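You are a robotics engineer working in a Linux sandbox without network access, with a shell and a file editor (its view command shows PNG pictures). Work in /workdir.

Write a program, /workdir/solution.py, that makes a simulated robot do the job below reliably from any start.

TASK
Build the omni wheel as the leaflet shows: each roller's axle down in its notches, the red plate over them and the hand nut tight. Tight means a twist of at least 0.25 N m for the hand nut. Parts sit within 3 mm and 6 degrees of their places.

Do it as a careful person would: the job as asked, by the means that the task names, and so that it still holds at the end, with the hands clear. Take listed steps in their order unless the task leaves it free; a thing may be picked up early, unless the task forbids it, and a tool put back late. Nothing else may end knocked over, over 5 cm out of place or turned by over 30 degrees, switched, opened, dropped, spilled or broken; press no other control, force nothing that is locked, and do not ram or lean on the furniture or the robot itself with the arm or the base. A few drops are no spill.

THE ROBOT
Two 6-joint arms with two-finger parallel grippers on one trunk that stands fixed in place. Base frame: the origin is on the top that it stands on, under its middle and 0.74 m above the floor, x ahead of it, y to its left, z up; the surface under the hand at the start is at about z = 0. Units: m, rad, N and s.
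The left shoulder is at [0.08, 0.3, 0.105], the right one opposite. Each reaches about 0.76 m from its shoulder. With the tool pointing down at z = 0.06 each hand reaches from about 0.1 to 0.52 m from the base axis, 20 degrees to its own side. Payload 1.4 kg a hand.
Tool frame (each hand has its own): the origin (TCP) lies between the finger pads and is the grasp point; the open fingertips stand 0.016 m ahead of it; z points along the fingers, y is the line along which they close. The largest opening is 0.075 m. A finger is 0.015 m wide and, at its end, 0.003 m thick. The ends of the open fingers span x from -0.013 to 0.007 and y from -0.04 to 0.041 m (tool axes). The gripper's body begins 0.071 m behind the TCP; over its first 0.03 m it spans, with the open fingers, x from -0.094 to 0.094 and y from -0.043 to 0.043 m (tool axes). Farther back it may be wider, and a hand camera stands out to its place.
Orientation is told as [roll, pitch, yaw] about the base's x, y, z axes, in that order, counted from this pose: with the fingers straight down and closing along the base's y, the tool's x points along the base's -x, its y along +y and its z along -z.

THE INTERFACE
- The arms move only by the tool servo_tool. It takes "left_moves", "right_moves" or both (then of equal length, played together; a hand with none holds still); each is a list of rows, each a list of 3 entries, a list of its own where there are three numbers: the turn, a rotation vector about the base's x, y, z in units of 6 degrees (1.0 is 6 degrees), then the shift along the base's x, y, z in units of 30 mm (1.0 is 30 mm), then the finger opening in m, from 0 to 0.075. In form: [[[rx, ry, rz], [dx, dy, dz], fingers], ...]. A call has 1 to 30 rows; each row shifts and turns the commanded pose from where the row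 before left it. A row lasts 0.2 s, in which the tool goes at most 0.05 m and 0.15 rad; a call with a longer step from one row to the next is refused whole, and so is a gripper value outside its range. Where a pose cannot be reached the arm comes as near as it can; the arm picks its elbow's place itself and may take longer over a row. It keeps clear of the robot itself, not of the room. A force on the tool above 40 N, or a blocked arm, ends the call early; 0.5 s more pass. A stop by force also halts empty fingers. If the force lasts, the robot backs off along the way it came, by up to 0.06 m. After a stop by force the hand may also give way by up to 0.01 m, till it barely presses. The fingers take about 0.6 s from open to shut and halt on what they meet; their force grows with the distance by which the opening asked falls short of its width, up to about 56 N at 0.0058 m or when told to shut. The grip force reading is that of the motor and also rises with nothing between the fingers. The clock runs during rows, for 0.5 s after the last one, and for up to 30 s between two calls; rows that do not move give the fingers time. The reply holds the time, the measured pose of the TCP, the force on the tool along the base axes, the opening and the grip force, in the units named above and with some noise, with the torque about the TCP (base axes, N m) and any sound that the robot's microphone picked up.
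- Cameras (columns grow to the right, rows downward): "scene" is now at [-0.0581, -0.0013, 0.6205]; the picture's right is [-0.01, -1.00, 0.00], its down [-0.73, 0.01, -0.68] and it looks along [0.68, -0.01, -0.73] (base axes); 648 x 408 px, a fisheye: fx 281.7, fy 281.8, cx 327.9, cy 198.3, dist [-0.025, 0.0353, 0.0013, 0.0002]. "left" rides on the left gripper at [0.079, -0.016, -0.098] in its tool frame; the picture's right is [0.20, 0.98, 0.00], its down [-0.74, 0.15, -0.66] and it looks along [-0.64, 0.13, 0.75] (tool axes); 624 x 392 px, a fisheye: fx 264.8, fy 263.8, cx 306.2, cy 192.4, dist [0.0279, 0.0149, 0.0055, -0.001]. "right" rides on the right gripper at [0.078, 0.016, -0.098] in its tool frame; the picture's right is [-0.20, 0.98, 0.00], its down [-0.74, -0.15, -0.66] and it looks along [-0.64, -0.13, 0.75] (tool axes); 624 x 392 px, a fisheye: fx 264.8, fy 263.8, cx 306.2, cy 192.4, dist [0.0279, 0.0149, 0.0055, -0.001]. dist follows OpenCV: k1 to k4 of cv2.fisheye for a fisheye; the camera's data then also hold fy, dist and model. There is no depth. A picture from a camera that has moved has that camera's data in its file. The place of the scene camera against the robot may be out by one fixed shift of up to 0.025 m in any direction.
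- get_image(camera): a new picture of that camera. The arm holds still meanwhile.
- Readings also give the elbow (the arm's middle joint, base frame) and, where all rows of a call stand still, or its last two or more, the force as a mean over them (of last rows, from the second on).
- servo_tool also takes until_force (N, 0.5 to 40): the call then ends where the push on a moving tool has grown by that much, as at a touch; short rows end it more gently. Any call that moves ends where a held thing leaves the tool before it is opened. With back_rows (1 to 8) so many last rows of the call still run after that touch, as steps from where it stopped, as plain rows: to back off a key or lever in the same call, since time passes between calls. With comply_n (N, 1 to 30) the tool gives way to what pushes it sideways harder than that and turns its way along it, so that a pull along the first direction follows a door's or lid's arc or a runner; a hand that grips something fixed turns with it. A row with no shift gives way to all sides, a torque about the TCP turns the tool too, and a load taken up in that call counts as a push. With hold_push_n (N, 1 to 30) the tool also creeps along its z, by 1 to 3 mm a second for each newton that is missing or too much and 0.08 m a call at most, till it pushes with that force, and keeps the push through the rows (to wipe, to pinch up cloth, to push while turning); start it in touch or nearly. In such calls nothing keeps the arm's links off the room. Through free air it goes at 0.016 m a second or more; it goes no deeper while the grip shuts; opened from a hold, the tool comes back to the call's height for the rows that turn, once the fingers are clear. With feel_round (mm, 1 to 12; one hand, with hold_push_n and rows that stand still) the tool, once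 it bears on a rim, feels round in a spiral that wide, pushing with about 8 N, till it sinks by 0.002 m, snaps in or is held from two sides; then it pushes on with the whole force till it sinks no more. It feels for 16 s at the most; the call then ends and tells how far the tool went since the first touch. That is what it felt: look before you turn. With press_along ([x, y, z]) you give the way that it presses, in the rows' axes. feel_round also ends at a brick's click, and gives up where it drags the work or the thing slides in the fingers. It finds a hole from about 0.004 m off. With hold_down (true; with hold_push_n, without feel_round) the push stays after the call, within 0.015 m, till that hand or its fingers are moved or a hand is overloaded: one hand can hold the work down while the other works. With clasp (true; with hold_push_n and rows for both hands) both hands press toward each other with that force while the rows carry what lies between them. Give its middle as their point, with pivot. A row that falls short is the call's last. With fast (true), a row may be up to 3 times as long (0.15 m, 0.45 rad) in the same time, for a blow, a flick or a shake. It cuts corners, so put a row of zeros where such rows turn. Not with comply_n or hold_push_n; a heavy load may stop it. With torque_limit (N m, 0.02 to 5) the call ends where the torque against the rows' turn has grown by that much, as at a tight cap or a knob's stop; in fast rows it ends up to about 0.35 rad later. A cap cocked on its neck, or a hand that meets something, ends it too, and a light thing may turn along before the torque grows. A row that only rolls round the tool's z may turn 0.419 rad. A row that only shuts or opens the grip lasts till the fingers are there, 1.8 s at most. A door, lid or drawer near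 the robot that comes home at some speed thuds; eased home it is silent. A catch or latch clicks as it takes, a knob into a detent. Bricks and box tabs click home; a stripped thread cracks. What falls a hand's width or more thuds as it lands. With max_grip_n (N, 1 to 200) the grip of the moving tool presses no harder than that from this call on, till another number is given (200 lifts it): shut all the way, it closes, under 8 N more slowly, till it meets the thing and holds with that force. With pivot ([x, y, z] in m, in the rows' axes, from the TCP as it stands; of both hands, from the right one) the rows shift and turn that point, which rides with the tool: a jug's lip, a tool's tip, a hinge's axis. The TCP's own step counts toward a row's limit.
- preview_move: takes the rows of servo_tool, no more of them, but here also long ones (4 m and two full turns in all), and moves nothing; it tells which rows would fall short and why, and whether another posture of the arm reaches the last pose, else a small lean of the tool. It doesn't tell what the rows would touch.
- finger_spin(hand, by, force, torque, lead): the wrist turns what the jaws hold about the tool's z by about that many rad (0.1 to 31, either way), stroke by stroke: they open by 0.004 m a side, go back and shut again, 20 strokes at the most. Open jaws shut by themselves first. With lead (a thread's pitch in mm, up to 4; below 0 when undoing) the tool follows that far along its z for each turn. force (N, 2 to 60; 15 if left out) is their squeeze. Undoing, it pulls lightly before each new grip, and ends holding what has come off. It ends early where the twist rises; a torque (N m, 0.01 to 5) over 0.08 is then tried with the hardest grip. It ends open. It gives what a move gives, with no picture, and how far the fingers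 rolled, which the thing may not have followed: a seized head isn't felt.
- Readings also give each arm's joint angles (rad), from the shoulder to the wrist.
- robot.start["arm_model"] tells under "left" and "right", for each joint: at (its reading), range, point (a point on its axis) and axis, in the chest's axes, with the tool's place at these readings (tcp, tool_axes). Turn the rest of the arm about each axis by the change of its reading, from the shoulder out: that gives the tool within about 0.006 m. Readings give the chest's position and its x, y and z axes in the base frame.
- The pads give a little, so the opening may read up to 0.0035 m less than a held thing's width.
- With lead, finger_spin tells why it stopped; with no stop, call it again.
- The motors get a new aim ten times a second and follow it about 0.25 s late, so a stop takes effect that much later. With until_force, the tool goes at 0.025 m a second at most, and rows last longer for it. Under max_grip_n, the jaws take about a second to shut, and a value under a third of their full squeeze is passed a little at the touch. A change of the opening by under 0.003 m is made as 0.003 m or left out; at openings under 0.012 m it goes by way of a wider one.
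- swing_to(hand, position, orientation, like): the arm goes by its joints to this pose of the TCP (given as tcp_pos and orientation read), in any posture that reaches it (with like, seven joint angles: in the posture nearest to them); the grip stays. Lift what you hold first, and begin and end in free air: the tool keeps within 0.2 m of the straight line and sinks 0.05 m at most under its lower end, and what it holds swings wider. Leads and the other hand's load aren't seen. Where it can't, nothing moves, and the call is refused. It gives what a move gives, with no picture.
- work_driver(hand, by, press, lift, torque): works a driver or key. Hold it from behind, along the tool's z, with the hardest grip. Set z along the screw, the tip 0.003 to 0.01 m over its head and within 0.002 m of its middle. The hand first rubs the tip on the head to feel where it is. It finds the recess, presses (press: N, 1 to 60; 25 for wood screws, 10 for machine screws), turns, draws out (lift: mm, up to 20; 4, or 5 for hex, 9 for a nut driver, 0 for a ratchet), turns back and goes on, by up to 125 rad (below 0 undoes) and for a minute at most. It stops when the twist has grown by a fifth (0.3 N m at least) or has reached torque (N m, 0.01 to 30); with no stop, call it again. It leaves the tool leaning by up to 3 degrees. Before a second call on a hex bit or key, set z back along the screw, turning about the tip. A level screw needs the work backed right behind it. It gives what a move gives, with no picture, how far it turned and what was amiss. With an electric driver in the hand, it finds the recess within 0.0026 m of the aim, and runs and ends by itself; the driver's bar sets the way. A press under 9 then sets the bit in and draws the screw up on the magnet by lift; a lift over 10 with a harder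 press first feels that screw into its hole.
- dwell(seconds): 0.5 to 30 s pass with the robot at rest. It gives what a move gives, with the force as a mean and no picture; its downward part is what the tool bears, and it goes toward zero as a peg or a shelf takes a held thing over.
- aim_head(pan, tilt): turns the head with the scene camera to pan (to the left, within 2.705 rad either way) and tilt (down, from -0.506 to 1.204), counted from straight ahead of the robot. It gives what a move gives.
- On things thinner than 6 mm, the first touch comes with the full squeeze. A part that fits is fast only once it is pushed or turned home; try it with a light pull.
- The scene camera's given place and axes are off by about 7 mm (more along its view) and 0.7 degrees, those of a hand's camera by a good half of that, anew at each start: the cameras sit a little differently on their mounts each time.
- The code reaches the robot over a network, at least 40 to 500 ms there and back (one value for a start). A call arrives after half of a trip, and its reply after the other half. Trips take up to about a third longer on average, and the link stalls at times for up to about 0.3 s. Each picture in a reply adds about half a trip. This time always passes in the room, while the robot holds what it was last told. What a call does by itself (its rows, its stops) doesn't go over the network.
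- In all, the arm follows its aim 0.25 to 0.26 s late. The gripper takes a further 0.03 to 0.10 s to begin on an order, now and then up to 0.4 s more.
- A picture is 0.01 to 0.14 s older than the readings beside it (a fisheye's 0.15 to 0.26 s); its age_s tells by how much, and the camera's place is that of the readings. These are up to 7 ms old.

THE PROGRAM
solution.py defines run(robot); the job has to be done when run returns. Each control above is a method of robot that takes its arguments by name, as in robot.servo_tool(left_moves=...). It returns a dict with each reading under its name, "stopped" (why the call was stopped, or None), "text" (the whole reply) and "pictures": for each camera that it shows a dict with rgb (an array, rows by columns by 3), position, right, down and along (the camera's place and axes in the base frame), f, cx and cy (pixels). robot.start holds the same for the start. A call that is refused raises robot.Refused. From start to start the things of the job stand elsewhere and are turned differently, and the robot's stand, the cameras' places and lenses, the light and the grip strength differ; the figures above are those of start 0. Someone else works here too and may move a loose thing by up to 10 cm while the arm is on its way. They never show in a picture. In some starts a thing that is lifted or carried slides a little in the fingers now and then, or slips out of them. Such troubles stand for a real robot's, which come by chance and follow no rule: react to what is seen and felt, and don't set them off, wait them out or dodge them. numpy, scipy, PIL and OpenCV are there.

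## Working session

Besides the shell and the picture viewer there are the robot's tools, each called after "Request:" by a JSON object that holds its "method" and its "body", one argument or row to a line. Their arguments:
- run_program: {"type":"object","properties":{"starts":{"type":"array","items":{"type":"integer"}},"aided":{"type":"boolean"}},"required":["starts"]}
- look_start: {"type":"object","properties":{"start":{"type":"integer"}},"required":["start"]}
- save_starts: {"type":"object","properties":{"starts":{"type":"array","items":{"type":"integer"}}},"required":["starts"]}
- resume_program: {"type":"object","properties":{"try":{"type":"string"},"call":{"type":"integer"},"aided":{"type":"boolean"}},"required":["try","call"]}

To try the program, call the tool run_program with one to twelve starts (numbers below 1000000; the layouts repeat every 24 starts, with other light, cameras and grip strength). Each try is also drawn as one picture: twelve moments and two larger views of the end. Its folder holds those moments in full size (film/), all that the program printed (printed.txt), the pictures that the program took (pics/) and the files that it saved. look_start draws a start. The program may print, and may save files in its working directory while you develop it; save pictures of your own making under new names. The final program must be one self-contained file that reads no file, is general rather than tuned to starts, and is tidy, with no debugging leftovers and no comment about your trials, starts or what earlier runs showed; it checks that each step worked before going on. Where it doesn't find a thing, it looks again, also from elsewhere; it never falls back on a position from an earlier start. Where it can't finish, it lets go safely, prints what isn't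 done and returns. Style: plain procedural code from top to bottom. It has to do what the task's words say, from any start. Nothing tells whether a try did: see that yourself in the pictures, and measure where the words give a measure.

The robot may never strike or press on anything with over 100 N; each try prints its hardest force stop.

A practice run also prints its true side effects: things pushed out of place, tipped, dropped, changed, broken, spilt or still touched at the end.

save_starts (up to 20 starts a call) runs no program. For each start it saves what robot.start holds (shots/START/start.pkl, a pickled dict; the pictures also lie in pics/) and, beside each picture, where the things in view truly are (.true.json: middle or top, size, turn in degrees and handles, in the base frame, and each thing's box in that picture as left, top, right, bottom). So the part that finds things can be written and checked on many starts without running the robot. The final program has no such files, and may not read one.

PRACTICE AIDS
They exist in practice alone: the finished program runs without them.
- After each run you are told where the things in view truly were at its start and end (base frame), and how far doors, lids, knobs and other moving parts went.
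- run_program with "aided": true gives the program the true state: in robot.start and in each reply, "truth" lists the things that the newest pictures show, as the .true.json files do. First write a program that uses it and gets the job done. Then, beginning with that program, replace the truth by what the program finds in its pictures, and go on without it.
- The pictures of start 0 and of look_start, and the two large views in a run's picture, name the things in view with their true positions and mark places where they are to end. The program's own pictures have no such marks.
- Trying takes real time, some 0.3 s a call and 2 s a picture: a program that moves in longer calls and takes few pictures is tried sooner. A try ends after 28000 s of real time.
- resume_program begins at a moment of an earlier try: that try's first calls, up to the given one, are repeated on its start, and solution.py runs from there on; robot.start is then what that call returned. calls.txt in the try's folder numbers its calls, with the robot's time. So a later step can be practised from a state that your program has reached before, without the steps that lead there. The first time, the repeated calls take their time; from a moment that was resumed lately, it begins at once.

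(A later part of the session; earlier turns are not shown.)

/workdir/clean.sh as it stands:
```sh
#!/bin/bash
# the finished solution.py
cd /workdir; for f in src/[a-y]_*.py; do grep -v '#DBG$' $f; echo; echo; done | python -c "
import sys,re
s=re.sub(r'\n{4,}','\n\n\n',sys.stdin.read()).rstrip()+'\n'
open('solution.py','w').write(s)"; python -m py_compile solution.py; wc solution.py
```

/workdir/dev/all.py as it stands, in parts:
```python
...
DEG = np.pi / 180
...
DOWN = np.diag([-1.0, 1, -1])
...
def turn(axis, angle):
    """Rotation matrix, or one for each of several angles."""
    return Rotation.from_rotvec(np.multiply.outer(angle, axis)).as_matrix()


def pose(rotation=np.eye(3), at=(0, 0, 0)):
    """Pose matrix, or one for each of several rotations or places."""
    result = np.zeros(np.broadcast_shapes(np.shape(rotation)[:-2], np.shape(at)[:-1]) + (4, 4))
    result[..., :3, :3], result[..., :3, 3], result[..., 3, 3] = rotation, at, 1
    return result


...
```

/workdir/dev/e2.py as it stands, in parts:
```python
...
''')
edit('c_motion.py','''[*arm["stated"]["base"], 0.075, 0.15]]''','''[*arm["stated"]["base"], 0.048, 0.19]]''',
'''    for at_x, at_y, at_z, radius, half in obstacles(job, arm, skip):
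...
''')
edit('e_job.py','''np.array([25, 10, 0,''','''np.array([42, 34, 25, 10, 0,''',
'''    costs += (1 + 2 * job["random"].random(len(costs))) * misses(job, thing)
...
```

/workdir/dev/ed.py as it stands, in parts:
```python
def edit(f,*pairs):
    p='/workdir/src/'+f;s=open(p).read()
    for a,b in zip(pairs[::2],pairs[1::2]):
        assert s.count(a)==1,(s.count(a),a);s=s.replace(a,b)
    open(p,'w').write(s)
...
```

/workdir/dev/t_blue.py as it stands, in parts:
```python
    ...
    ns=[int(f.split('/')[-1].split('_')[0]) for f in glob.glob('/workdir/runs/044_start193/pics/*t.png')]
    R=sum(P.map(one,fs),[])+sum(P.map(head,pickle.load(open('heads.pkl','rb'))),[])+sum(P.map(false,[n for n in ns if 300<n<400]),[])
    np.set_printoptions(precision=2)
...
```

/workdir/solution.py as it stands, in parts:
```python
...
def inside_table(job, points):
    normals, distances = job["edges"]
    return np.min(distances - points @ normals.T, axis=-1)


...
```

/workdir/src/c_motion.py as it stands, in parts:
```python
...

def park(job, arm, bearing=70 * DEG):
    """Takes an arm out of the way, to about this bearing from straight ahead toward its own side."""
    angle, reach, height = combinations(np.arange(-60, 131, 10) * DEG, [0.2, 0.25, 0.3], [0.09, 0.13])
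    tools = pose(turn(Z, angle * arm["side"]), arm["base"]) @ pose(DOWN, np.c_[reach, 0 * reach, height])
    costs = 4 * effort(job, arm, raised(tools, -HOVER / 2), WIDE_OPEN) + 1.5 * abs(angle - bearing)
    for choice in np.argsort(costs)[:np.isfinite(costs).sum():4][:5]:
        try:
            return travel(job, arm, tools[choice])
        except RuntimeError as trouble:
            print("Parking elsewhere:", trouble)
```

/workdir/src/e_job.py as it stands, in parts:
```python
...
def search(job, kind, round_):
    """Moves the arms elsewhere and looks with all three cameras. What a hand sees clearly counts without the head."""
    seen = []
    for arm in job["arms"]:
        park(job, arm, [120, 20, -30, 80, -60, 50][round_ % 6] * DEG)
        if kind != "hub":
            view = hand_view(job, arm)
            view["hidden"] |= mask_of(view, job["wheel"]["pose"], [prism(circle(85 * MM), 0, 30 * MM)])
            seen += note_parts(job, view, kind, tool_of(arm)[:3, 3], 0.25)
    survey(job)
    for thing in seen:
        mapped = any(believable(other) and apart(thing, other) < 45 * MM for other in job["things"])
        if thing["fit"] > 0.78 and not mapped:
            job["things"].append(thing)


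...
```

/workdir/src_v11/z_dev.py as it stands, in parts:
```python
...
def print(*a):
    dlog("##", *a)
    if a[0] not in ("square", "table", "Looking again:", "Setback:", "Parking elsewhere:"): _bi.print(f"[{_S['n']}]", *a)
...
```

View /workdir/dev/m.png

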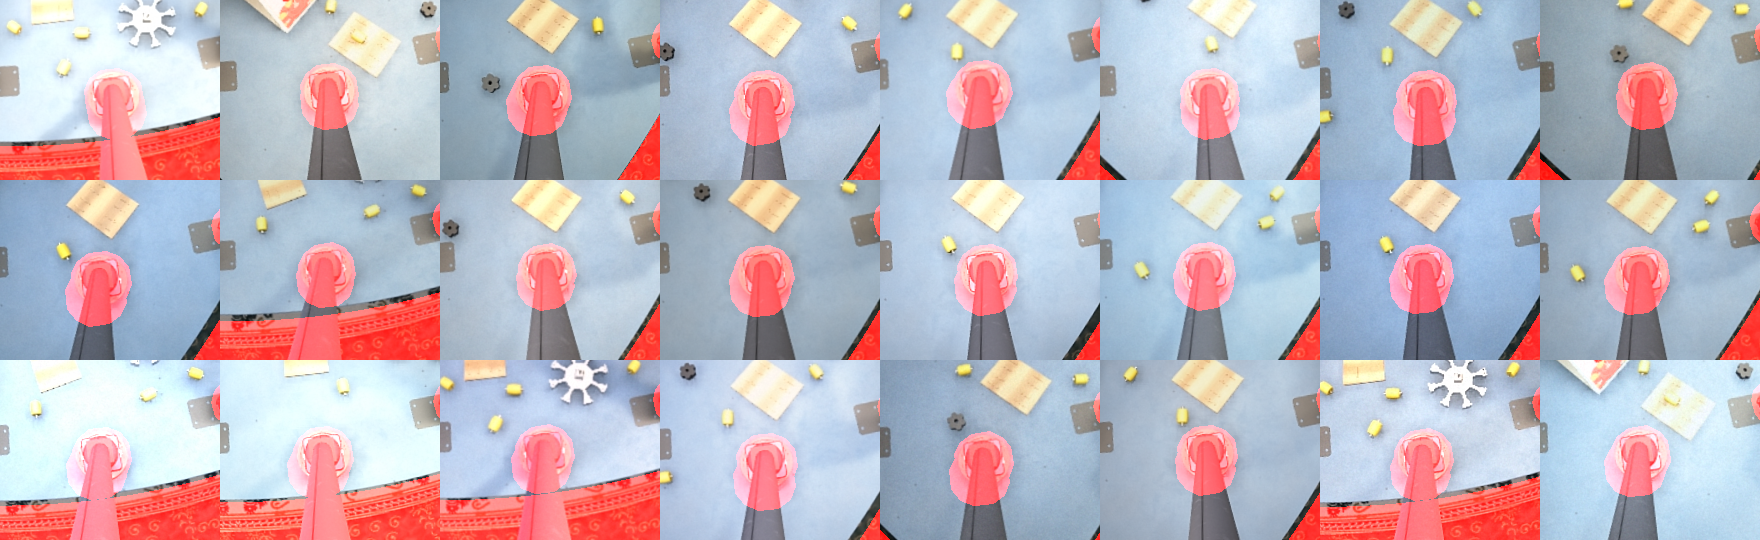

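```bash
cd /workdir/dev; python - <<'E'
import pickle,numpy as np
A={d['run']:d for d in pickle.load(open('heads_old.pkl','rb'))};B=pickle.load(open('heads.pkl','rb'))
print('edge changes',[(d['run'],(A[d['run']]['edges'][1]-d['edges'][1]).round(3).tolist()) for d in B if d['run'] in A and abs(A[d['run']]['edges'][1]-d['edges'][1]).max()>.015][:12])
from ed import *
edit('c_motion.py','def park(job, arm, bearing=70 * DEG):','def park(job, arm, bearing=70 * DEG, spin=0.0):',
'''    tools = pose(turn(Z, angle * arm["side"]), arm["base"]) @ pose(DOWN, np.c_[reach, 0 * reach, height])
''','''    ahead = pose(turn(Z, spin * arm["side"]) @ DOWN, np.c_[reach, 0 * reach, height])
    tools = pose(turn(Z, angle * arm["side"]), arm["base"]) @ ahead
''')
edit('e_job.py','''    seen = []
    for arm in job["arms"]:
        park(job, arm, [120, 20, -30, 80, -60, 50][round_ % 6] * DEG)
''','''    seen, spin = [], (round_ > 1) * [0, -60, 60][job["setbacks"] % 3] * DEG
    for arm in job["arms"]:
        park(job, arm, [120, 20, -30, 80, -60, 50][round_ % 6] * DEG, spin)
''')
E
cat > x_blind2.py <<'E'
KEEP = False
_rb = robot_balls
def robot_balls(job, arms, mast_top=0.5):
    return _rb(job, arms)
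E
cd ..; ./build.sh dev/x_blind2.py
```

```text
edge changes [('034_start132', [-0.004, 0.006, 0.004, 0.439])]
```

Request:
{"method": "run_program", "body": {
  "starts": [215]
}}

```text
start 215: the program ran to its end; ended at 1236 s after 578 calls; force stops 0; side effects: none; picture: runs/047_start215/film.png
truly, at the start (base frame, m): omni wheel hub middle [0.28, -0.268, 0.026], turned 16.0 degrees; rubber roller middle [0.324, 0.167, 0.012], turned 79.0 degrees; rubber roller middle [0.018, 0.132, 0.012], turned 28.0 degrees; rubber roller middle [0.429, -0.133, 0.012], turned 172.0 degrees; rubber roller middle [0.087, -0.141, 0.012], turned -81.0 degrees; rubber roller middle [0.15, -0.179, 0.012], turned 124.0 degrees; rubber roller middle [0.531, -0.233, 0.012], turned 19.0 degrees; rubber roller middle [0.448, -0.518, 0.012], turned -174.0 degrees; rubber roller middle [0.553, -0.337, 0.012], turned 89.0 degrees; clamp plate middle [0.726, -0.452, 0.009], turned -62.0 degrees; hand nut middle [0.284, -0.052, 0.009], turned -102.0 degrees; roller rack middle [0.432, -0.39, 0.004], turned -28.0 degrees; leaflet middle [0.59, -0.059, 0.133], turned -37.0 degrees; roller rack middle [0.169, -0.022, 0.004], turned -45.0 degrees
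truly, at the end (base frame, m): omni wheel hub middle [0.286, -0.267, 0.026], turned -124.0 degrees; rubber roller middle [0.342, -0.255, 0.014], turned -79.0 degrees; rubber roller middle [0.318, -0.218, 0.014], turned 146.0 degrees; rubber roller middle [0.296, -0.323, 0.014], turned 11.0 degrees; rubber roller middle [0.333, -0.299, 0.014], turned 56.0 degrees; rubber roller middle [0.275, -0.21, 0.014], turned 11.0 degrees; rubber roller middle [0.237, -0.234, 0.014], turned -124.0 degrees; rubber roller middle [0.228, -0.278, 0.014], turned 101.0 degrees; rubber roller middle [0.253, -0.315, 0.014], turned -34.0 degrees; clamp plate middle [0.286, -0.267, 0.026], turned 146.0 degrees; hand nut middle [0.286, -0.267, 0.044], turned -105.0 degrees; roller rack middle [0.432, -0.39, 0.004], turned -28.0 degrees; leaflet middle [0.59, -0.059, 0.133], turned -37.0 degrees; roller rack middle [0.169, -0.022, 0.004], turned -45.0 degrees
[578] The wheel is built; the nut took 0.43 N m.
```

```bash
cd /workdir; grep "##" runs/047_start215/dbg.txt | cut -c1-140 | head; cd dev; python - <<'E'
from load import *
D=pickle.load(open('heads.pkl','rb'))
print([d['edges'][1].round(2).tolist() for d in D if d['run']=='034_start132'])
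M=sorted((round(float(min(inside_table(d,np.array(t['centre'])) for t in d['truth'])),3),d['run']) for d in D);print(M[:4])
E
cd ..; ./clean.sh; awk 'length>120' solution.py | wc -l; grep -c "debug\|DBG" solution.py; diff sol_clean_045.py solution.py; cp solution.py sol_clean_048.py; cp -r src src_v12
```

```text
[3] ## table [18. 38. 18. 13.] [0.6 0.3 0.2 1. ] [0.7 0.7 0. ]
[266] ## Setback: the roller is not where it was last seen
[307] ## Setback: the right arm finds no free way
[373] ## square hub [7.8 4.3]
[403] ## square plate [3.8 1.9]
[578] ## The wheel is built; the nut took 0.43 N m.
[[0.53, 0.24, 0.27, 1.06]]
[(0.106, '022_start7'), (0.106, '043_start199'), (0.109, '030_start103'), (0.109, '041_start151')]
 1627 11017 83364 solution.py
0
0
596c596
< def robot_balls(job, arms):
---
> def robot_balls(job, arms, mast_top=0.5):
598c598
<     rows = [[0, 0, 0.025, 0.06]] + [[0.02 - 0.26 * z, 0, z, 0.035] for z in np.arange(0.1, 0.5, 0.04)]
---
>     rows = [[0, 0, 0.025, 0.06]] + [[0.02 - 0.26 * z, 0, z, 0.035] for z in np.arange(0.1, mast_top, 0.04)]
801c801
< def park(job, arm, bearing=70 * DEG):
---
> def park(job, arm, bearing=70 * DEG, spin=0.0):
804c804,805
<     tools = pose(turn(Z, angle * arm["side"]), arm["base"]) @ pose(DOWN, np.c_[reach, 0 * reach, height])
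---
>     ahead = pose(turn(Z, spin * arm["side"]) @ DOWN, np.c_[reach, 0 * reach, height])
>     tools = pose(turn(Z, angle * arm["side"]), arm["base"]) @ ahead
819c820
<     balls = robot_balls(job, job["arms"])
---
>     balls = robot_balls(job, job["arms"], mast_top=0.28)  # balls nearer the head would mask much bare table
1274c1275
<     seen = []
---
>     seen, spin = [], (round_ > 1) * [0, -60, 60][job["setbacks"] % 3] * DEG
1276c1277
<         park(job, arm, [120, 20, -30, 80, -60, 50][round_ % 6] * DEG)
---
>         park(job, arm, [120, 20, -30, 80, -60, 50][round_ % 6] * DEG, spin)
```

```bash
cd /workdir; awk -F'[][]' '$2>=296 && $2<=345' runs/047_start215/dbg.txt | grep -v "preview\| lag \|seat \|seats" | cut -c1-170 | head -34; grep -n "^def route" -A48 src/c_motion.py | grep -v "^--" | cut -d- -f2- | head -75
```

```text
[297] survey h1.00[ 281. -265.] n0.75[287. -52.] n0.56[ 747. -408.] n0.46[ 689. -473.] n0.42[ 713. -501.] p0.97[ 745. -461.] r0.66[1047. -239.] n0.42[ 41. 373.] n0.41[ 37
[298]   > servo l 30 [ 135.1 -408.9    1.8]  t 584.0 [193.   92.1  90.9] F [0.3, 2.9, -1.0] Tz 0.03 w 0.075 
[299]   > servo l 4 [-10.1  -7.5  -1.7]  t 585.6 [184.1  84.9  88.9] F [-0.7, 2.6, -2.1] Tz 0.04 w 0.075 
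[301]   > servo r 25 [205.6 408.3  -0.3]  t 592.2 [ 319.3 -141.3   89.2] F [-1.1, -1.4, -0.2] Tz -0.02 w 0.075 
[303] survey h1.00[ 281. -265.] n0.75[287. -53.] r0.92[  3. 115.] n0.56[ 747. -408.] n0.46[ 689. -473.] n0.42[ 713. -501.] p0.97[ 745. -461.] r0.66[1047. -239.] n0.42[ 41
[305] grasp right roller [  2.9 114.7  12.9  -1.5   6.3  27.3] 11.6 [ -0.   0. -10.]
[307] grasp right roller [  2.9 114.7  12.9  -1.5   6.3  27.3] 6.3 [ -0.   0. -10.]
[307] ## Setback: the right arm finds no free way
[308] survey h1.00[ 281. -265.] n0.75[287. -53.] r0.44[236.  -1.] r0.92[  3. 115.] n0.56[ 747. -408.] n0.46[ 689. -473.] n0.42[ 713. -501.] p0.97[ 745. -461.] r0.66[1047.
[309]   > servo l 30 [-23.  374.   68.2]  t 606.6 [161.6 457.6 157.4] F [0.9, -0.4, -1.8] Tz -0.04 w 0.075 
[310]   > servo l 14 [-101.9   42.5  -68.2]  t 610.1 [ 60.6 499.2  91.3] F [-0.2, -1.7, -0.8] Tz -0.05 w 0.075 
[311]   > servo r 8 [ -35.1 -104.4   11.3]  t 612.5 [ 284.5 -243.9  100.6] F [1.6, 1.1, 1.1] Tz -0.04 w 0.075 
[312] learn hub fit 1.00 seen 0.77 sur 5 miss [-0.4 -2.4  0.2 -0.3 -0.1 -0.5] err [ 0.1 -0.   0.5  0.1 -3.6 -2.2] at [ 280.8 -265.5    0.     0.     0.    15.3] 
[313]   > servo r 30 [ -4.7 -80.3  19. ]  t 622.2 [ 279.6 -324.5  119. ] F [1.4, -2.9, 1.1] Tz 0.05 w 0.075 
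[314]   > servo r 11 [-23.3   4.2 -30.7]  t 625.1 [ 256. -321.   89.] F [-0.4, -1.6, 0.4] Tz -0.01 w 0.075 
[315] learn hub fit 1.00 seen 0.83 sur 2 miss [-0.8 -0.4  2.5  0.1  0.4 -0. ] err [ 0.1 -0.6  0.7  0.1 -3.6 -2.1] at [ 280.8 -265.5    0.    -0.     0.    15.3] 
[315] room 0.23509514593969136 230.0
[315] MARK roller 7 521
[316] survey h1.00[ 281. -266.] n0.75[287. -52.] n0.57[ 746. -408.] n0.41[ 714. -501.] p0.97[ 745. -461.] r0.66[1047. -239.] r0.92[  3. 115.] n0.42[ 41. 373.] n0.41[ 372.
[318] grasp right roller [  2.9 114.7  12.9  -1.5   6.3  27.3] 15.8 [-30.   0.  10.]
[320] grasp right roller [  2.9 114.7  12.9  -1.5   6.3  27.3] 10.5 [-30.   0.  10.]
[321]   > servo r 30 [-259.8  432.1  -11.4]  t 638.1 [ -3.6 110.4  77.2] F [0.3, -2.9, -0.9] Tz -0.02 w 0.0471 
[322] learn roller fit 0.97 seen 0.78 sur 7250 miss [27.6 13.6  3.9 -1.6  5.3  0.1] err [ 0.9 -0.5  1.1  0.3 -3.6 -2.2] at [ 18.1 131.2  13.8  -0.8   2.8  27.6] 
[324] grasp right roller [ 18.1 131.2  13.8  -0.8   2.8  27.6] 10.0 [-30.   0.   0.]
[325]   > servo r 6 [ 9.9 22.4 -0.9]  t 641.5 [  6.1 133.7  77.4] F [0.5, -3.5, -0.1] Tz 0.01 w 0.0471 
[326] learn roller fit 0.97 seen 1.00 sur 1 miss [ 0.6 -0.1  1.   2.4 -1.1  0.1] err [ 1.1 -0.4  1.1  0.3 -3.6 -2.2] at [ 17.  130.3  14.4  -0.6   2.4  27.6] 
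[329]   > servo r 8 [ -0.   -0.1 -27.7]  t 644.6 [  6.1 134.6  51. ] F [-0.8, 1.4, 1.0] Tz -0.01 w 0.0471 
[330] learn roller fit 0.97 seen 1.00 sur 0 miss [ 0.   0.4  0.4 -2.2 -0.8  0.8] err [ 1.1 -0.4  1.1  0.2 -3.5 -2.2] at [ 16.6 130.4  14.6  -0.6   2.2  27.9] 
[331]   > servo r 10 [ -0.5   0.3 -22.1]  t 647.8 [  5.7 135.   29.4] F [0.1, 0.1, 0.7] Tz 0.02 w 0.0471 
[333]   > servo r 2 [0. 0. 0.]  t 649.7 [  6.1 134.4  27.4] F [0.0, 0.4, 0.2] Tz 0.0 w 0.0251 
[334]   > servo r 10 [ 1.5  0.4 50.7]  t 652.4 [  6.9 134.7  74.1] F [0.0, -1.1, -1.6] Tz 0.0 w 0.0249 
[335] held roller fit 0.85/0.00 seen 0.71 [-8.9  0.4  9.1] axis [-55.6  13.6  -1.1] was [-4.  -0.6  8.8] at [ 22.2 132.2  60.8] 
[335] put right [120. 100.  12.   0.   0.   0.] 0.6
[336]   > servo r 8 [ 98.7 -27.2  -2.5]  t 655.5 [104.8 109.   72.5] F [0.4, 2.1, 0.5] Tz -0.05 w 0.0249 
105:def route(job, arm, goal, opening, count=60):
    """A short way to some joint angles that keeps well clear of everything, by way of some of so many random stops."""
    start = true_joints(arm)
    shares, sizes = job["random"].random((2, 25 * count, 1))
    stops = start + np.clip(1.3 * shares - 0.15, 0, 1) * (goal - start)
    stops += job["random"].normal(0, (0.6, 0.6, 0.6, 0.5, 0.15, 0.7), stops.shape) * sizes
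    stops = stops[reachable(arm, stops, 0.1)]

    def room(joints):
        gap, height = clearance(job, arm, joints, opening)
        x, y, _ = np.transpose(apply(link_frames(arm, joints)[-1], [-WRIST_TO_TOOL])[:, 0] - arm["base"])
        ahead_of_base = x * np.cos(joints[:, 0]) + y * np.sin(joints[:, 0])
        return np.min([gap, height - 20 * MM, ahead_of_base - 50 * MM], axis=0)

    least = min(8 * MM, *room(np.array([start, goal])) - 3 * MM)
    stops = np.vstack([start, goal, stops[room(stops) > least + 10 * MM][:count]])
    costs = norm((stops[:, None] - stops) * JOINT_LEVERS, axis=-1) + 0.02
    checked = set()
    while True:
        totals, previous = dijkstra(costs, indices=0, return_predecessors=True)
        if not np.isfinite(totals[1]):
            if count > 100:
                raise RuntimeError(f"the {arm['name']} arm finds no free way")
            return route(job, arm, goal, opening, 2 * count)
        path = [1]
        while path[0] != 0:
            path.insert(0, previous[path[0]])
        legs = set(zip(path, path[1:])) - checked
        if not legs:
            return stops[path]
        for a, b in legs:
            gaps = room(joints_between(stops[a], stops[b]))
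            costs[a, b] *= 1 + 12 * np.mean(np.maximum(1 - gaps / (28 * MM), 0) ** 2) if gaps.min() > least else np.inf
        checked |= legs


# ---------------------------------------------------------------- moving

def command(job, control, **arguments):
    """Calls one of the robot's controls and notes the readings of both arms."""
    reply = getattr(job["robot"], control)(**arguments)
    for arm in job["arms"]:
        orientation = Rotation.from_euler("xyz", reply[arm["name"] + "_orientation"]).as_matrix() @ DOWN
        arm["read"] = pose(orientation, reply[arm["name"] + "_tcp_pos"])
        arm["width"] = reply[arm["name"] + "_grip_width"]
        arm.setdefault("aim", arm["read"])
    return reply
```

Request:
{"method": "run_program", "body": {
  "starts": [227,228,229,230,231,232,233,234,235,236,237,239]
}}

```text
start 227: the program ran to its end; ended at 928 s after 448 calls; force stops 0; side effects: none; picture: runs/048_start227/film.png
truly, at the start (base frame, m): omni wheel hub middle [0.325, -0.243, 0.026], turned -56.0 degrees; rubber roller middle [0.092, 0.089, 0.012], turned 169.0 degrees; rubber roller middle [0.292, -0.057, 0.012], turned 2.0 degrees; rubber roller middle [0.226, 0.101, 0.012], turned 82.0 degrees; rubber roller middle [0.271, -0.122, 0.012], turned -26.0 degrees; rubber roller middle [0.213, -0.278, 0.012], turned 140.0 degrees; rubber roller middle [0.379, -0.354, 0.012], turned -155.0 degrees; rubber roller middle [0.419, -0.235, 0.012], turned -103.0 degrees; clamp plate middle [0.687, -0.568, 0.009], turned 24.0 degrees; hand nut middle [0.237, 0.002, 0.009], turned 114.0 degrees; roller rack middle [0.491, -0.316, 0.004], turned -49.0 degrees; leaflet middle [0.505, -0.03, 0.133], turned -50.0 degrees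; roller rack middle [0.169, -0.093, 0.004], turned -45.0 degrees
truly, at the end (base frame, m): omni wheel hub middle [0.332, -0.247, 0.026], turned -180.0 degrees; rubber roller middle [0.373, -0.288, 0.014], turned 45.0 degrees; rubber roller middle [0.39, -0.247, 0.014], turned -90.0 degrees; rubber roller middle [0.274, -0.247, 0.014], turned -90.0 degrees; rubber roller middle [0.331, -0.305, 0.014], turned 180.0 degrees; rubber roller middle [0.332, -0.189, 0.014], turned 0.0 degrees; rubber roller middle [0.291, -0.206, 0.014], turned 45.0 degrees; rubber roller middle [0.291, -0.288, 0.014], turned 135.0 degrees; rubber roller middle [0.373, -0.206, 0.014], turned 135.0 degrees; clamp plate middle [0.332, -0.247, 0.026], turned 0.0 degrees; hand nut middle [0.332, -0.247, 0.044], turned -25.0 degrees; roller rack middle [0.491, -0.316, 0.004], turned -49.0 degrees; roller rack middle [0.169, -0.093, 0.004], turned -45.0 degrees; leaflet middle [0.505, -0.03, 0.133], turned -50.0 degrees
Setback: the right arm was stopped: stopped in row 8 (right hand): the held thing left the tool; the commanded pose is now the measured one
The wheel is built; the nut took 0.43 N m.

start 228: the program ran to its end; ended at 854 s after 440 calls; force stops 0; side effects: none; picture: runs/048_start228/film.png
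truly, at the start (base frame, m): omni wheel hub middle [0.27, -0.339, 0.026], turned 52.0 degrees; rubber roller middle [0.211, 0.021, 0.012], turned 95.0 degrees; rubber roller middle [0.149, -0.24, 0.012], turned -97.0 degrees; rubber roller middle [0.447, -0.224, 0.012], turned -172.0 degrees; rubber roller middle [0.36, -0.185, 0.012], turned -141.0 degrees; rubber roller middle [0.305, -0.215, 0.012], turned 46.0 degrees; rubber roller middle [0.594, -0.282, 0.012], turned 8.0 degrees; rubber roller middle [0.493, -0.506, 0.012], turned -174.0 degrees; rubber roller middle [0.48, -0.405, 0.017], turned 178.0 degrees; clamp plate middle [0.61, -0.584, 0.009], turned 32.0 degrees; hand nut middle [0.092, 0.048, 0.009], turned -106.0 degrees; leaflet middle [0.496, 0.004, 0.133], turned -56.0 degrees; roller rack middle [0.473, -0.397, 0.004], turned -45.0 degrees; roller rack middle [0.169, -0.093, 0.004], turned -45.0 degrees
truly, at the end (base frame, m): omni wheel hub middle [0.271, -0.338, 0.026], turned -70.0 degrees; rubber roller middle [0.216, -0.358, 0.014], turned -70.0 degrees; rubber roller middle [0.325, -0.318, 0.014], turned 110.0 degrees; rubber roller middle [0.323, -0.363, 0.014], turned 65.0 degrees; rubber roller middle [0.29, -0.393, 0.014], turned 20.0 degrees; rubber roller middle [0.218, -0.313, 0.014], turned -116.0 degrees; rubber roller middle [0.251, -0.283, 0.014], turned -161.0 degrees; rubber roller middle [0.246, -0.39, 0.014], turned -25.0 degrees; rubber roller middle [0.295, -0.286, 0.014], turned -26.0 degrees; clamp plate middle [0.271, -0.338, 0.026], turned -70.0 degrees; hand nut middle [0.271, -0.338, 0.044], turned 138.0 degrees; roller rack middle [0.169, -0.093, 0.004], turned -45.0 degrees; leaflet middle [0.496, 0.004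, 0.133], turned -56.0 degrees; roller rack middle [0.473, -0.398, 0.004], turned -45.0 degrees
The wheel is built; the nut took 0.46 N m.

start 229: the program ran to its end; ended at 1180 s after 488 calls; force stops 0; side effects: none; picture: runs/048_start229/film.png
truly, at the start (base frame, m): omni wheel hub middle [0.188, -0.052, 0.026], turned 31.0 degrees; rubber roller middle [0.438, 0.279, 0.012], turned -174.0 degrees; rubber roller middle [0.35, 0.048, 0.012], turned -6.0 degrees; rubber roller middle [0.27, 0.434, 0.012], turned 167.0 degrees; rubber roller middle [0.056, 0.09, 0.012], turned 126.0 degrees; rubber roller middle [0.228, -0.32, 0.012], turned 120.0 degrees; rubber roller middle [0.365, -0.122, 0.012], turned 91.0 degrees; rubber roller middle [0.331, -0.059, 0.012], turned 130.0 degrees; rubber roller middle [0.395, -0.286, 0.012], turned 105.0 degrees; clamp plate middle [0.364, -0.422, 0.009], turned 73.0 degrees; hand nut middle [0.445, 0.408, 0.009], turned 129.0 degrees; roller rack middle [0.342, 0.18, 0.004], turned -111.0 degrees; roller rack middle [0.254, -0.215, 0.004], turned -90.0 degrees; leaflet middle [0.567, -0.005, 0.133], turned -83.0 degrees
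truly, at the end (base frame, m): omni wheel hub middle [0.171, 0.082, 0.026], turned 142.0 degrees; rubber roller middle [0.179, 0.025, 0.014], turned 7.0 degrees; rubber roller middle [0.126, 0.118, 0.014], turned -128.0 degrees; rubber roller middle [0.136, 0.036, 0.014], turned 141.0 degrees; rubber roller middle [0.217, 0.047, 0.014], turned -128.0 degrees; rubber roller middle [0.228, 0.09, 0.014], turned -83.0 degrees; rubber roller middle [0.164, 0.14, 0.014], turned -173.0 degrees; rubber roller middle [0.207, 0.128, 0.014], turned -38.0 degrees; rubber roller middle [0.114, 0.075, 0.014], turned -83.0 degrees; clamp plate middle [0.171, 0.082, 0.026], turned -128.0 degrees; hand nut middle [0.171, 0.082, 0.044], turned -85.0 degrees; roller rack middle [0.254, -0.215, 0.004], turned -90.0 degrees; leaflet middle [0.567, -0.005, 0.133], turned -83.0 degrees; roller rack middle [0.342, 0.18, 0.004], turned -111.0 degrees
The wheel is built; the nut took 0.49 N m.

start 230: the program ran to its end; ended at 843 s after 440 calls; force stops 0; side effects: none; picture: runs/048_start230/film.png
truly, at the start (base frame, m): omni wheel hub middle [0.314, -0.2, 0.026], turned 140.0 degrees; rubber roller middle [0.22, 0.143, 0.012], turned -160.0 degrees; rubber roller middle [0.42, -0.042, 0.012], turned 180.0 degrees; rubber roller middle [0.359, -0.06, 0.012], turned -46.0 degrees; rubber roller middle [0.264, -0.094, 0.012], turned -81.0 degrees; rubber roller middle [0.412, -0.146, 0.012], turned 31.0 degrees; rubber roller middle [0.545, -0.242, 0.012], turned 149.0 degrees; rubber roller middle [0.184, -0.299, 0.012], turned -178.0 degrees; rubber roller middle [0.634, -0.3, 0.012], turned -58.0 degrees; clamp plate middle [0.573, -0.468, 0.009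], turned 30.0 degrees; hand nut middle [0.178, -0.162, 0.009], turned 4.0 degrees; roller rack middle [0.473, -0.326, 0.004], turned -45.0 degrees; leaflet middle [0.559, 0.055, 0.133], turned -44.0 degrees; roller rack middle [0.169, -0.022, 0.004], turned -45.0 degrees
truly, at the end (base frame, m): omni wheel hub middle [0.313, -0.198, 0.026], turned 14.0 degrees; rubber roller middle [0.327, -0.254, 0.014], turned 14.0 degrees; rubber roller middle [0.362, -0.228, 0.014], turned 59.0 degrees; rubber roller middle [0.283, -0.248, 0.014], turned 149.0 degrees; rubber roller middle [0.342, -0.148, 0.014], turned 149.0 degrees; rubber roller middle [0.369, -0.184, 0.014], turned -76.0 degrees; rubber roller middle [0.298, -0.142, 0.014], turned 14.0 degrees; rubber roller middle [0.263, -0.169, 0.014], turned 58.0 degrees; rubber roller middle [0.256, -0.213, 0.014], turned -76.0 degrees; clamp plate middle [0.313, -0.198, 0.026], turned -76.0 degrees; hand nut middle [0.313, -0.198, 0.044], turned 38.0 degrees; roller rack middle [0.473, -0.326, 0.004], turned -45.0 degrees; roller rack middle [0.169, -0.022, 0.004], turned -45.0 degrees; leaflet middle [0.559, 0.055, 0.133], turned -44.0 degrees
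The wheel is built; the nut took 0.44 N m.

start 231: the program ran to its end; ended at 927 s after 446 calls; force stops 0; side effects: none; picture: runs/048_start231/film.png
truly, at the start (base frame, m): omni wheel hub middle [0.39, -0.188, 0.026], turned -17.0 degrees; rubber roller middle [0.297, 0.063, 0.012], turned -20.0 degrees; rubber roller middle [0.043, 0.073, 0.012], turned -9.0 degrees; rubber roller middle [0.126, 0.058, 0.012], turned -103.0 degrees; rubber roller middle [0.076, -0.097, 0.012], turned 128.0 degrees; rubber roller middle [0.222, -0.122, 0.012], turned 154.0 degrees; rubber roller middle [0.586, -0.248, 0.012], turned -12.0 degrees; rubber roller middle [0.413, -0.436, 0.012], turned 115.0 degrees; rubber roller middle [0.297, -0.32, 0.012], turned -123.0 degrees; clamp plate middle [0.691, -0.394, 0.009], turned -109.0 degrees; hand nut middle [0.308, -0.02, 0.009], turned 106.0 degrees; roller rack middle [0.473, -0.326, 0.004], turned -45.0 degrees; leaflet middle [0.6, -0.019, 0.133], turned -51.0 degrees; roller rack middle [0.169, -0.022, 0.004], turned -45.0 degrees
truly, at the end (base frame, m): omni wheel hub middle [0.392, -0.2, 0.026], turned 138.0 degrees; rubber roller middle [0.349, -0.161, 0.014], turned 48.0 degrees; rubber roller middle [0.389, -0.142, 0.014], turned -177.0 degrees; rubber roller middle [0.395, -0.258, 0.014], turned 3.0 degrees; rubber roller middle [0.435, -0.238, 0.014], turned -132.0 degrees; rubber roller middle [0.334, -0.203, 0.014], turned -87.0 degrees; rubber roller middle [0.353, -0.243, 0.014], turned 138.0 degrees; rubber roller middle [0.43, -0.156, 0.014], turned -42.0 degrees; rubber roller middle [0.45, -0.196, 0.014], turned 92.0 degrees; clamp plate middle [0.392, -0.2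, 0.026], turned 48.0 degrees; hand nut middle [0.392, -0.2, 0.044], turned 20.0 degrees; roller rack middle [0.473, -0.326, 0.004], turned -45.0 degrees; roller rack middle [0.169, -0.022, 0.004], turned -45.0 degrees; leaflet middle [0.6, -0.019, 0.133], turned -51.0 degrees
The wheel is built; the nut took 0.41 N m.

start 232: the program ran to its end; ended at 932 s after 454 calls; force stops 0; side effects: none; picture: runs/048_start232/film.png
truly, at the start (base frame, m): omni wheel hub middle [0.356, -0.1, 0.026], turned 139.0 degrees; rubber roller middle [0.32, -0.223, 0.012], turned -112.0 degrees; rubber roller middle [0.255, -0.167, 0.012], turned 117.0 degrees; rubber roller middle [0.072, 0.071, 0.012], turned 23.0 degrees; rubber roller middle [0.457, -0.197, 0.012], turned 134.0 degrees; rubber roller middle [0.357, -0.438, 0.012], turned 168.0 degrees; rubber roller middle [0.458, -0.466, 0.012], turned -108.0 degrees; rubber roller middle [0.265, -0.369, 0.012], turned 18.0 degrees; rubber roller middle [0.519, -0.502, 0.012], turned 141.0 degrees; clamp plate middle [0.631, -0.432, 0.009], turned 71.0 degrees; hand nut middle [0.277, 0.079, 0.009], turned 141.0 degrees; leaflet middle [0.559, -0.03, 0.133], turned -45.0 degrees; roller rack middle [0.169, -0.022, 0.004], turned -45.0 degrees; roller rack middle [0.473, -0.326, 0.004], turned -45.0 degrees
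truly, at the end (base frame, m): omni wheel hub middle [0.314, -0.046, 0.026], turned -41.0 degrees; rubber roller middle [0.372, -0.042, 0.014], turned 94.0 degrees; rubber roller middle [0.352, -0.003, 0.014], turned -41.0 degrees; rubber roller middle [0.318, -0.104, 0.014], turned -176.0 degrees; rubber roller middle [0.358, -0.084, 0.014], turned 49.0 degrees; rubber roller middle [0.31, 0.012, 0.014], turned 4.0 degrees; rubber roller middle [0.276, -0.09, 0.014], turned 139.0 degrees; rubber roller middle [0.27, -0.008, 0.014], turned -132.0 degrees; rubber roller middle [0.256, -0.051, 0.014], turned 94.0 degrees; clamp plate middle [0.314, -0.046, 0.026], turned -41.0 degrees; hand nut middle [0.314, -0.046, 0.044], turned -44.0 degrees; roller rack middle [0.473, -0.326, 0.004], turned -45.0 degrees; roller rack middle [0.169, -0.022, 0.004], turned -45.0 degrees; leaflet middle [0.559, -0.03, 0.133], turned -45.0 degrees
The wheel is built; the nut took 0.45 N m.

start 233: the program ran to its end; ended at 956 s after 468 calls; force stops 0; side effects: none; picture: runs/048_start233/film.png
truly, at the start (base frame, m): omni wheel hub middle [0.315, -0.218, 0.026], turned -135.0 degrees; rubber roller middle [0.303, 0.021, 0.012], turned 145.0 degrees; rubber roller middle [0.345, -0.075, 0.012], turned -8.0 degrees; rubber roller middle [0.332, -0.355, 0.012], turned -142.0 degrees; rubber roller middle [0.406, -0.304, 0.012], turned -81.0 degrees; rubber roller middle [0.471, -0.243, 0.012], turned -130.0 degrees; rubber roller middle [0.564, -0.567, 0.012], turned -91.0 degrees; rubber roller middle [0.665, -0.632, 0.012], turned 57.0 degrees; rubber roller middle [0.679, -0.448, 0.012], turned -165.0 degrees; clamp plate middle [0.419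, -0.601, 0.009], turned 67.0 degrees; hand nut middle [0.217, -0.31, 0.009], turned 91.0 degrees; leaflet middle [0.579, -0.092, 0.133], turned -49.0 degrees; roller rack middle [0.473, -0.397, 0.004], turned -45.0 degrees; roller rack middle [0.169, -0.093, 0.004], turned -45.0 degrees
truly, at the end (base frame, m): omni wheel hub middle [0.314, -0.218, 0.026], turned 69.0 degrees; rubber roller middle [0.29, -0.165, 0.014], turned 24.0 degrees; rubber roller middle [0.294, -0.271, 0.014], turned 159.0 degrees; rubber roller middle [0.26, -0.197, 0.014], turned 69.0 degrees; rubber roller middle [0.338, -0.27, 0.014], turned 24.0 degrees; rubber roller middle [0.368, -0.238, 0.014], turned 69.0 degrees; rubber roller middle [0.335, -0.163, 0.014], turned 159.0 degrees; rubber roller middle [0.367, -0.193, 0.014], turned 114.0 degrees; rubber roller middle [0.261, -0.241, 0.014], turned 114.0 degrees; clamp plate middle [0.314, -0.218, 0.026], turned -21.0 degrees; hand nut middle [0.314, -0.218, 0.044], turned 131.0 degrees; roller rack middle [0.473, -0.397, 0.004], turned -45.0 degrees; roller rack middle [0.169, -0.093, 0.004], turned -45.0 degrees; leaflet middle [0.579, -0.092, 0.133], turned -49.0 degrees
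Setback: the hub is not where it was last seen
The wheel is built; the nut took 0.49 N m.

start 234: the program ran to its end; ended at 857 s after 442 calls; force stops 0; side effects: none; picture: runs/048_start234/film.png
truly, at the start (base frame, m): omni wheel hub middle [0.332, -0.197, 0.026], turned -46.0 degrees; rubber roller middle [0.089, 0.041, 0.012], turned 172.0 degrees; rubber roller middle [0.368, -0.085, 0.012], turned -149.0 degrees; rubber roller middle [0.201, 0.152, 0.012], turned -39.0 degrees; rubber roller middle [0.402, -0.273, 0.012], turned -38.0 degrees; rubber roller middle [0.224, -0.244, 0.012], turned 87.0 degrees; rubber roller middle [0.625, -0.319, 0.012], turned -117.0 degrees; rubber roller middle [0.253, -0.32, 0.012], turned -122.0 degrees; rubber roller middle [0.326, -0.425, 0.012], turned -130.0 degrees; clamp plate middle [0.726, -0.392, 0.009], turned 39.0 degrees; hand nut middle [0.281, 0.054, 0.009], turned 50.0 degrees; roller rack middle [0.473, -0.326, 0.004], turned -45.0 degrees; leaflet middle [0.615, -0.03, 0.133], turned -56.0 degrees; roller rack middle [0.169, -0.022, 0.004], turned -45.0 degrees
truly, at the end (base frame, m): omni wheel hub middle [0.344, -0.202, 0.026], turned 169.0 degrees; rubber roller middle [0.356, -0.146, 0.014], turned -11.0 degrees; rubber roller middle [0.401, -0.214, 0.014], turned 79.0 degrees; rubber roller middle [0.333, -0.26, 0.014], turned 169.0 degrees; rubber roller middle [0.312, -0.155, 0.014], turned -146.0 degrees; rubber roller middle [0.392, -0.17, 0.014], turned -56.0 degrees; rubber roller middle [0.376, -0.25, 0.014], turned -146.0 degrees; rubber roller middle [0.288, -0.192, 0.014], turned 79.0 degrees; rubber roller middle [0.296, -0.235, 0.014],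 turned 124.0 degrees; clamp plate middle [0.344, -0.202, 0.026], turned -11.0 degrees; hand nut middle [0.344, -0.202, 0.044], turned -95.0 degrees; roller rack middle [0.473, -0.326, 0.004], turned -45.0 degrees; roller rack middle [0.169, -0.022, 0.004], turned -45.0 degrees
The wheel is built; the nut took 0.44 N m.

start 235: the program ran to its end; ended at 944 s after 443 calls; force stops 0; side effects: none; picture: runs/048_start235/film.png
truly, at the start (base frame, m): omni wheel hub middle [0.36, -0.114, 0.026], turned -126.0 degrees; rubber roller middle [0.232, 0.069, 0.012], turned -18.0 degrees; rubber roller middle [0.189, 0.176, 0.012], turned 22.0 degrees; rubber roller middle [0.326, 0.119, 0.012], turned -115.0 degrees; rubber roller middle [0.393, -0.286, 0.012], turned 107.0 degrees; rubber roller middle [0.462, -0.19, 0.012], turned 20.0 degrees; rubber roller middle [0.289, -0.207, 0.012], turned -179.0 degrees; rubber roller middle [0.445, -0.504, 0.012], turned -149.0 degrees; rubber roller middle [0.339, -0.36, 0.012], turned -159.0 degrees; clamp plate middle [0.681, -0.467, 0.009], turned 8.0 degrees; hand nut middle [0.275, 0.045, 0.009], turned 102.0 degrees; roller rack middle [0.508, -0.361, 0.004], turned -45.0 degrees; roller rack middle [0.157, -0.081, 0.004], turned -19.0 degrees; leaflet middle [0.649, -0.043, 0.133], turned -43.0 degrees
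truly, at the end (base frame, m): omni wheel hub middle [0.357, -0.115, 0.026], turned 83.0 degrees; rubber roller middle [0.311, -0.151, 0.014], turned 128.0 degrees; rubber roller middle [0.322, -0.069, 0.014], turned -142.0 degrees; rubber roller middle [0.392, -0.161, 0.014], turned 38.0 degrees; rubber roller middle [0.35, -0.172, 0.014], turned -7.0 degrees; rubber roller middle [0.3, -0.108, 0.014], turned -98.0 degrees; rubber roller middle [0.365, -0.057, 0.014], turned -8.0 degrees; rubber roller middle [0.404, -0.079, 0.014], turned 127.0 degrees; rubber roller middle [0.415, -0.122, 0.014], turned 82.0 degrees; clamp plate middle [0.357, -0.115, 0.026], turned -97.0 degrees; hand nut middle [0.357, -0.115, 0.044], turned 88.0 degrees; roller rack middle [0.508, -0.361, 0.004], turned -45.0 degrees; roller rack middle [0.157, -0.081, 0.004], turned -19.0 degrees; leaflet middle [0.649, -0.043, 0.133], turned -43.0 degrees
The wheel is built; the nut took 0.42 N m.

start 236: the program ran to its end; ended at 891 s after 448 calls; force stops 0; side effects: none; picture: runs/048_start236/film.png
truly, at the start (base frame, m): omni wheel hub middle [0.432, -0.24, 0.026], turned 136.0 degrees; rubber roller middle [0.296, -0.092, 0.012], turned 165.0 degrees; rubber roller middle [0.275, -0.328, 0.012], turned 60.0 degrees; rubber roller middle [0.1, -0.113, 0.017], turned 68.0 degrees; rubber roller middle [0.1, 0.104, 0.012], turned -127.0 degrees; rubber roller middle [0.396, -0.406, 0.012], turned -58.0 degrees; rubber roller middle [0.311, -0.19, 0.012], turned -85.0 degrees; rubber roller middle [0.25, -0.253, 0.012], turned -25.0 degrees; rubber roller middle [0.572, -0.267, 0.012], turned -30.0 degrees; clamp plate middle [0.591, -0.605,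 0.009], turned -160.0 degrees; hand nut middle [0.185, 0.01, 0.009], turned 15.0 degrees; roller rack middle [0.507, -0.369, 0.004], turned -46.0 degrees; leaflet middle [0.535, -0.064, 0.133], turned -48.0 degrees; roller rack middle [0.12, -0.127, 0.004], turned -14.0 degrees
truly, at the end (base frame, m): omni wheel hub middle [0.433, -0.243, 0.026], turned 2.0 degrees; rubber roller middle [0.375, -0.245, 0.014], turned 92.0 degrees; rubber roller middle [0.492, -0.241, 0.014], turned -88.0 degrees; rubber roller middle [0.476, -0.283, 0.014], turned -133.0 degrees; rubber roller middle [0.394, -0.286, 0.014], turned -43.0 degrees; rubber roller middle [0.391, -0.204, 0.014], turned -133.0 degrees; rubber roller middle [0.473, -0.201, 0.014], turned 137.0 degrees; rubber roller middle [0.432, -0.185, 0.014], turned -178.0 degrees; rubber roller middle [0.435, -0.301, 0.014], turned -178.0 degrees; clamp plate middle [0.433, -0.243, 0.026], turned 92.0 degrees; hand nut middle [0.433, -0.243, 0.044], turned -159.0 degrees; roller rack middle [0.507, -0.369, 0.004], turned -46.0 degrees; roller rack middle [0.12, -0.127, 0.004], turned -14.0 degrees; leaflet middle [0.535, -0.064, 0.133], turned -48.0 degrees
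The wheel is built; the nut took 0.48 N m.

start 237: the program ran to its end; ended at 920 s after 500 calls; force stops 0; side effects: none; picture: runs/048_start237/film.png
truly, at the start (base frame, m): omni wheel hub middle [0.272, -0.078, 0.026], turned 113.0 degrees; rubber roller middle [0.183, 0.246, 0.012], turned -50.0 degrees; rubber roller middle [0.254, 0.226, 0.012], turned 125.0 degrees; rubber roller middle [0.395, 0.154, 0.012], turned -140.0 degrees; rubber roller middle [0.135, 0.032, 0.012], turned 178.0 degrees; rubber roller middle [0.102, -0.111, 0.012], turned 84.0 degrees; rubber roller middle [0.258, -0.22, 0.012], turned 7.0 degrees; rubber roller middle [0.435, -0.323, 0.012], turned 144.0 degrees; rubber roller middle [0.047, -0.11, 0.012], turned 52.0 degrees; clamp plate middle [0.258, -0.548, 0.009], turned -108.0 degrees; hand nut middle [0.323, 0.265, 0.009], turned -149.0 degrees; roller rack middle [0.254, -0.315, 0.004], turned -90.0 degrees; roller rack middle [0.254, 0.115, 0.004], turned -90.0 degrees; leaflet middle [0.574, -0.014, 0.133], turned -103.0 degrees
truly, at the end (base frame, m): omni wheel hub middle [0.277, -0.075, 0.026], turned -40.0 degrees; rubber roller middle [0.24, -0.12, 0.014], turned 140.0 degrees; rubber roller middle [0.22, -0.08, 0.014], turned -85.0 degrees; rubber roller middle [0.335, -0.07, 0.014], turned 94.0 degrees; rubber roller middle [0.283, -0.133, 0.014], turned 5.0 degrees; rubber roller middle [0.314, -0.031, 0.014], turned -40.0 degrees; rubber roller middle [0.272, -0.018, 0.014], turned -175.0 degrees; rubber roller middle [0.233, -0.038, 0.014], turned 50.0 degrees; rubber roller middle [0.321, -0.113, 0.014], turned -130.0 degrees; clamp plate middle [0.277, -0.075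, 0.026], turned -130.0 degrees; hand nut middle [0.277, -0.075, 0.044], turned -14.0 degrees; roller rack middle [0.254, -0.315, 0.004], turned -90.0 degrees; leaflet middle [0.574, -0.014, 0.133], turned -103.0 degrees; roller rack middle [0.254, 0.115, 0.004], turned -90.0 degrees
Setback: the nut is not where it was last seen
The wheel is built; the nut took 0.40 N m.

start 239: the program ran to its end; ended at 959 s after 430 calls; force stops 0; side effects: none; picture: runs/048_start239/film.png
truly, at the start (base frame, m): omni wheel hub middle [0.28, -0.268, 0.026], turned 16.0 degrees; rubber roller middle [0.324, 0.167, 0.012], turned 79.0 degrees; rubber roller middle [0.018, 0.132, 0.012], turned 28.0 degrees; rubber roller middle [0.429, -0.133, 0.012], turned 172.0 degrees; rubber roller middle [0.087, -0.141, 0.012], turned -81.0 degrees; rubber roller middle [0.15, -0.179, 0.012], turned 124.0 degrees; rubber roller middle [0.531, -0.233, 0.012], turned 19.0 degrees; rubber roller middle [0.448, -0.518, 0.012], turned -174.0 degrees; rubber roller middle [0.553, -0.337, 0.012], turned 89.0 degrees; clamp plate middle [0.726, -0.452, 0.009], turned -62.0 degrees; hand nut middle [0.284, -0.052, 0.009], turned -102.0 degrees; roller rack middle [0.432, -0.39, 0.004], turned -28.0 degrees; leaflet middle [0.59, -0.059, 0.133], turned -37.0 degrees; roller rack middle [0.169, -0.022, 0.004], turned -45.0 degrees
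truly, at the end (base frame, m): omni wheel hub middle [0.282, -0.27, 0.026], turned -102.0 degrees; rubber roller middle [0.251, -0.221, 0.014], turned -147.0 degrees; rubber roller middle [0.331, -0.239, 0.014], turned -58.0 degrees; rubber roller middle [0.313, -0.319, 0.014], turned 32.0 degrees; rubber roller middle [0.295, -0.213, 0.014], turned 167.0 degrees; rubber roller middle [0.269, -0.326, 0.014], turned -12.0 degrees; rubber roller middle [0.226, -0.257, 0.014], turned -103.0 degrees; rubber roller middle [0.233, -0.301, 0.014], turned 122.0 degrees; rubber roller middle [0.339, -0.282, 0.014], turned 78.0 degrees; clamp plate middle [0.283, -0.27, 0.026], turned -103.0 degrees; hand nut middle [0.282, -0.27, 0.044], turned 102.0 degrees; roller rack middle [0.432, -0.39, 0.004], turned -28.0 degrees; leaflet middle [0.59, -0.059, 0.133], turned -37.0 degrees; roller rack middle [0.169, -0.022, 0.004], turned -45.0 degrees
The wheel is built; the nut took 0.40 N m.
```

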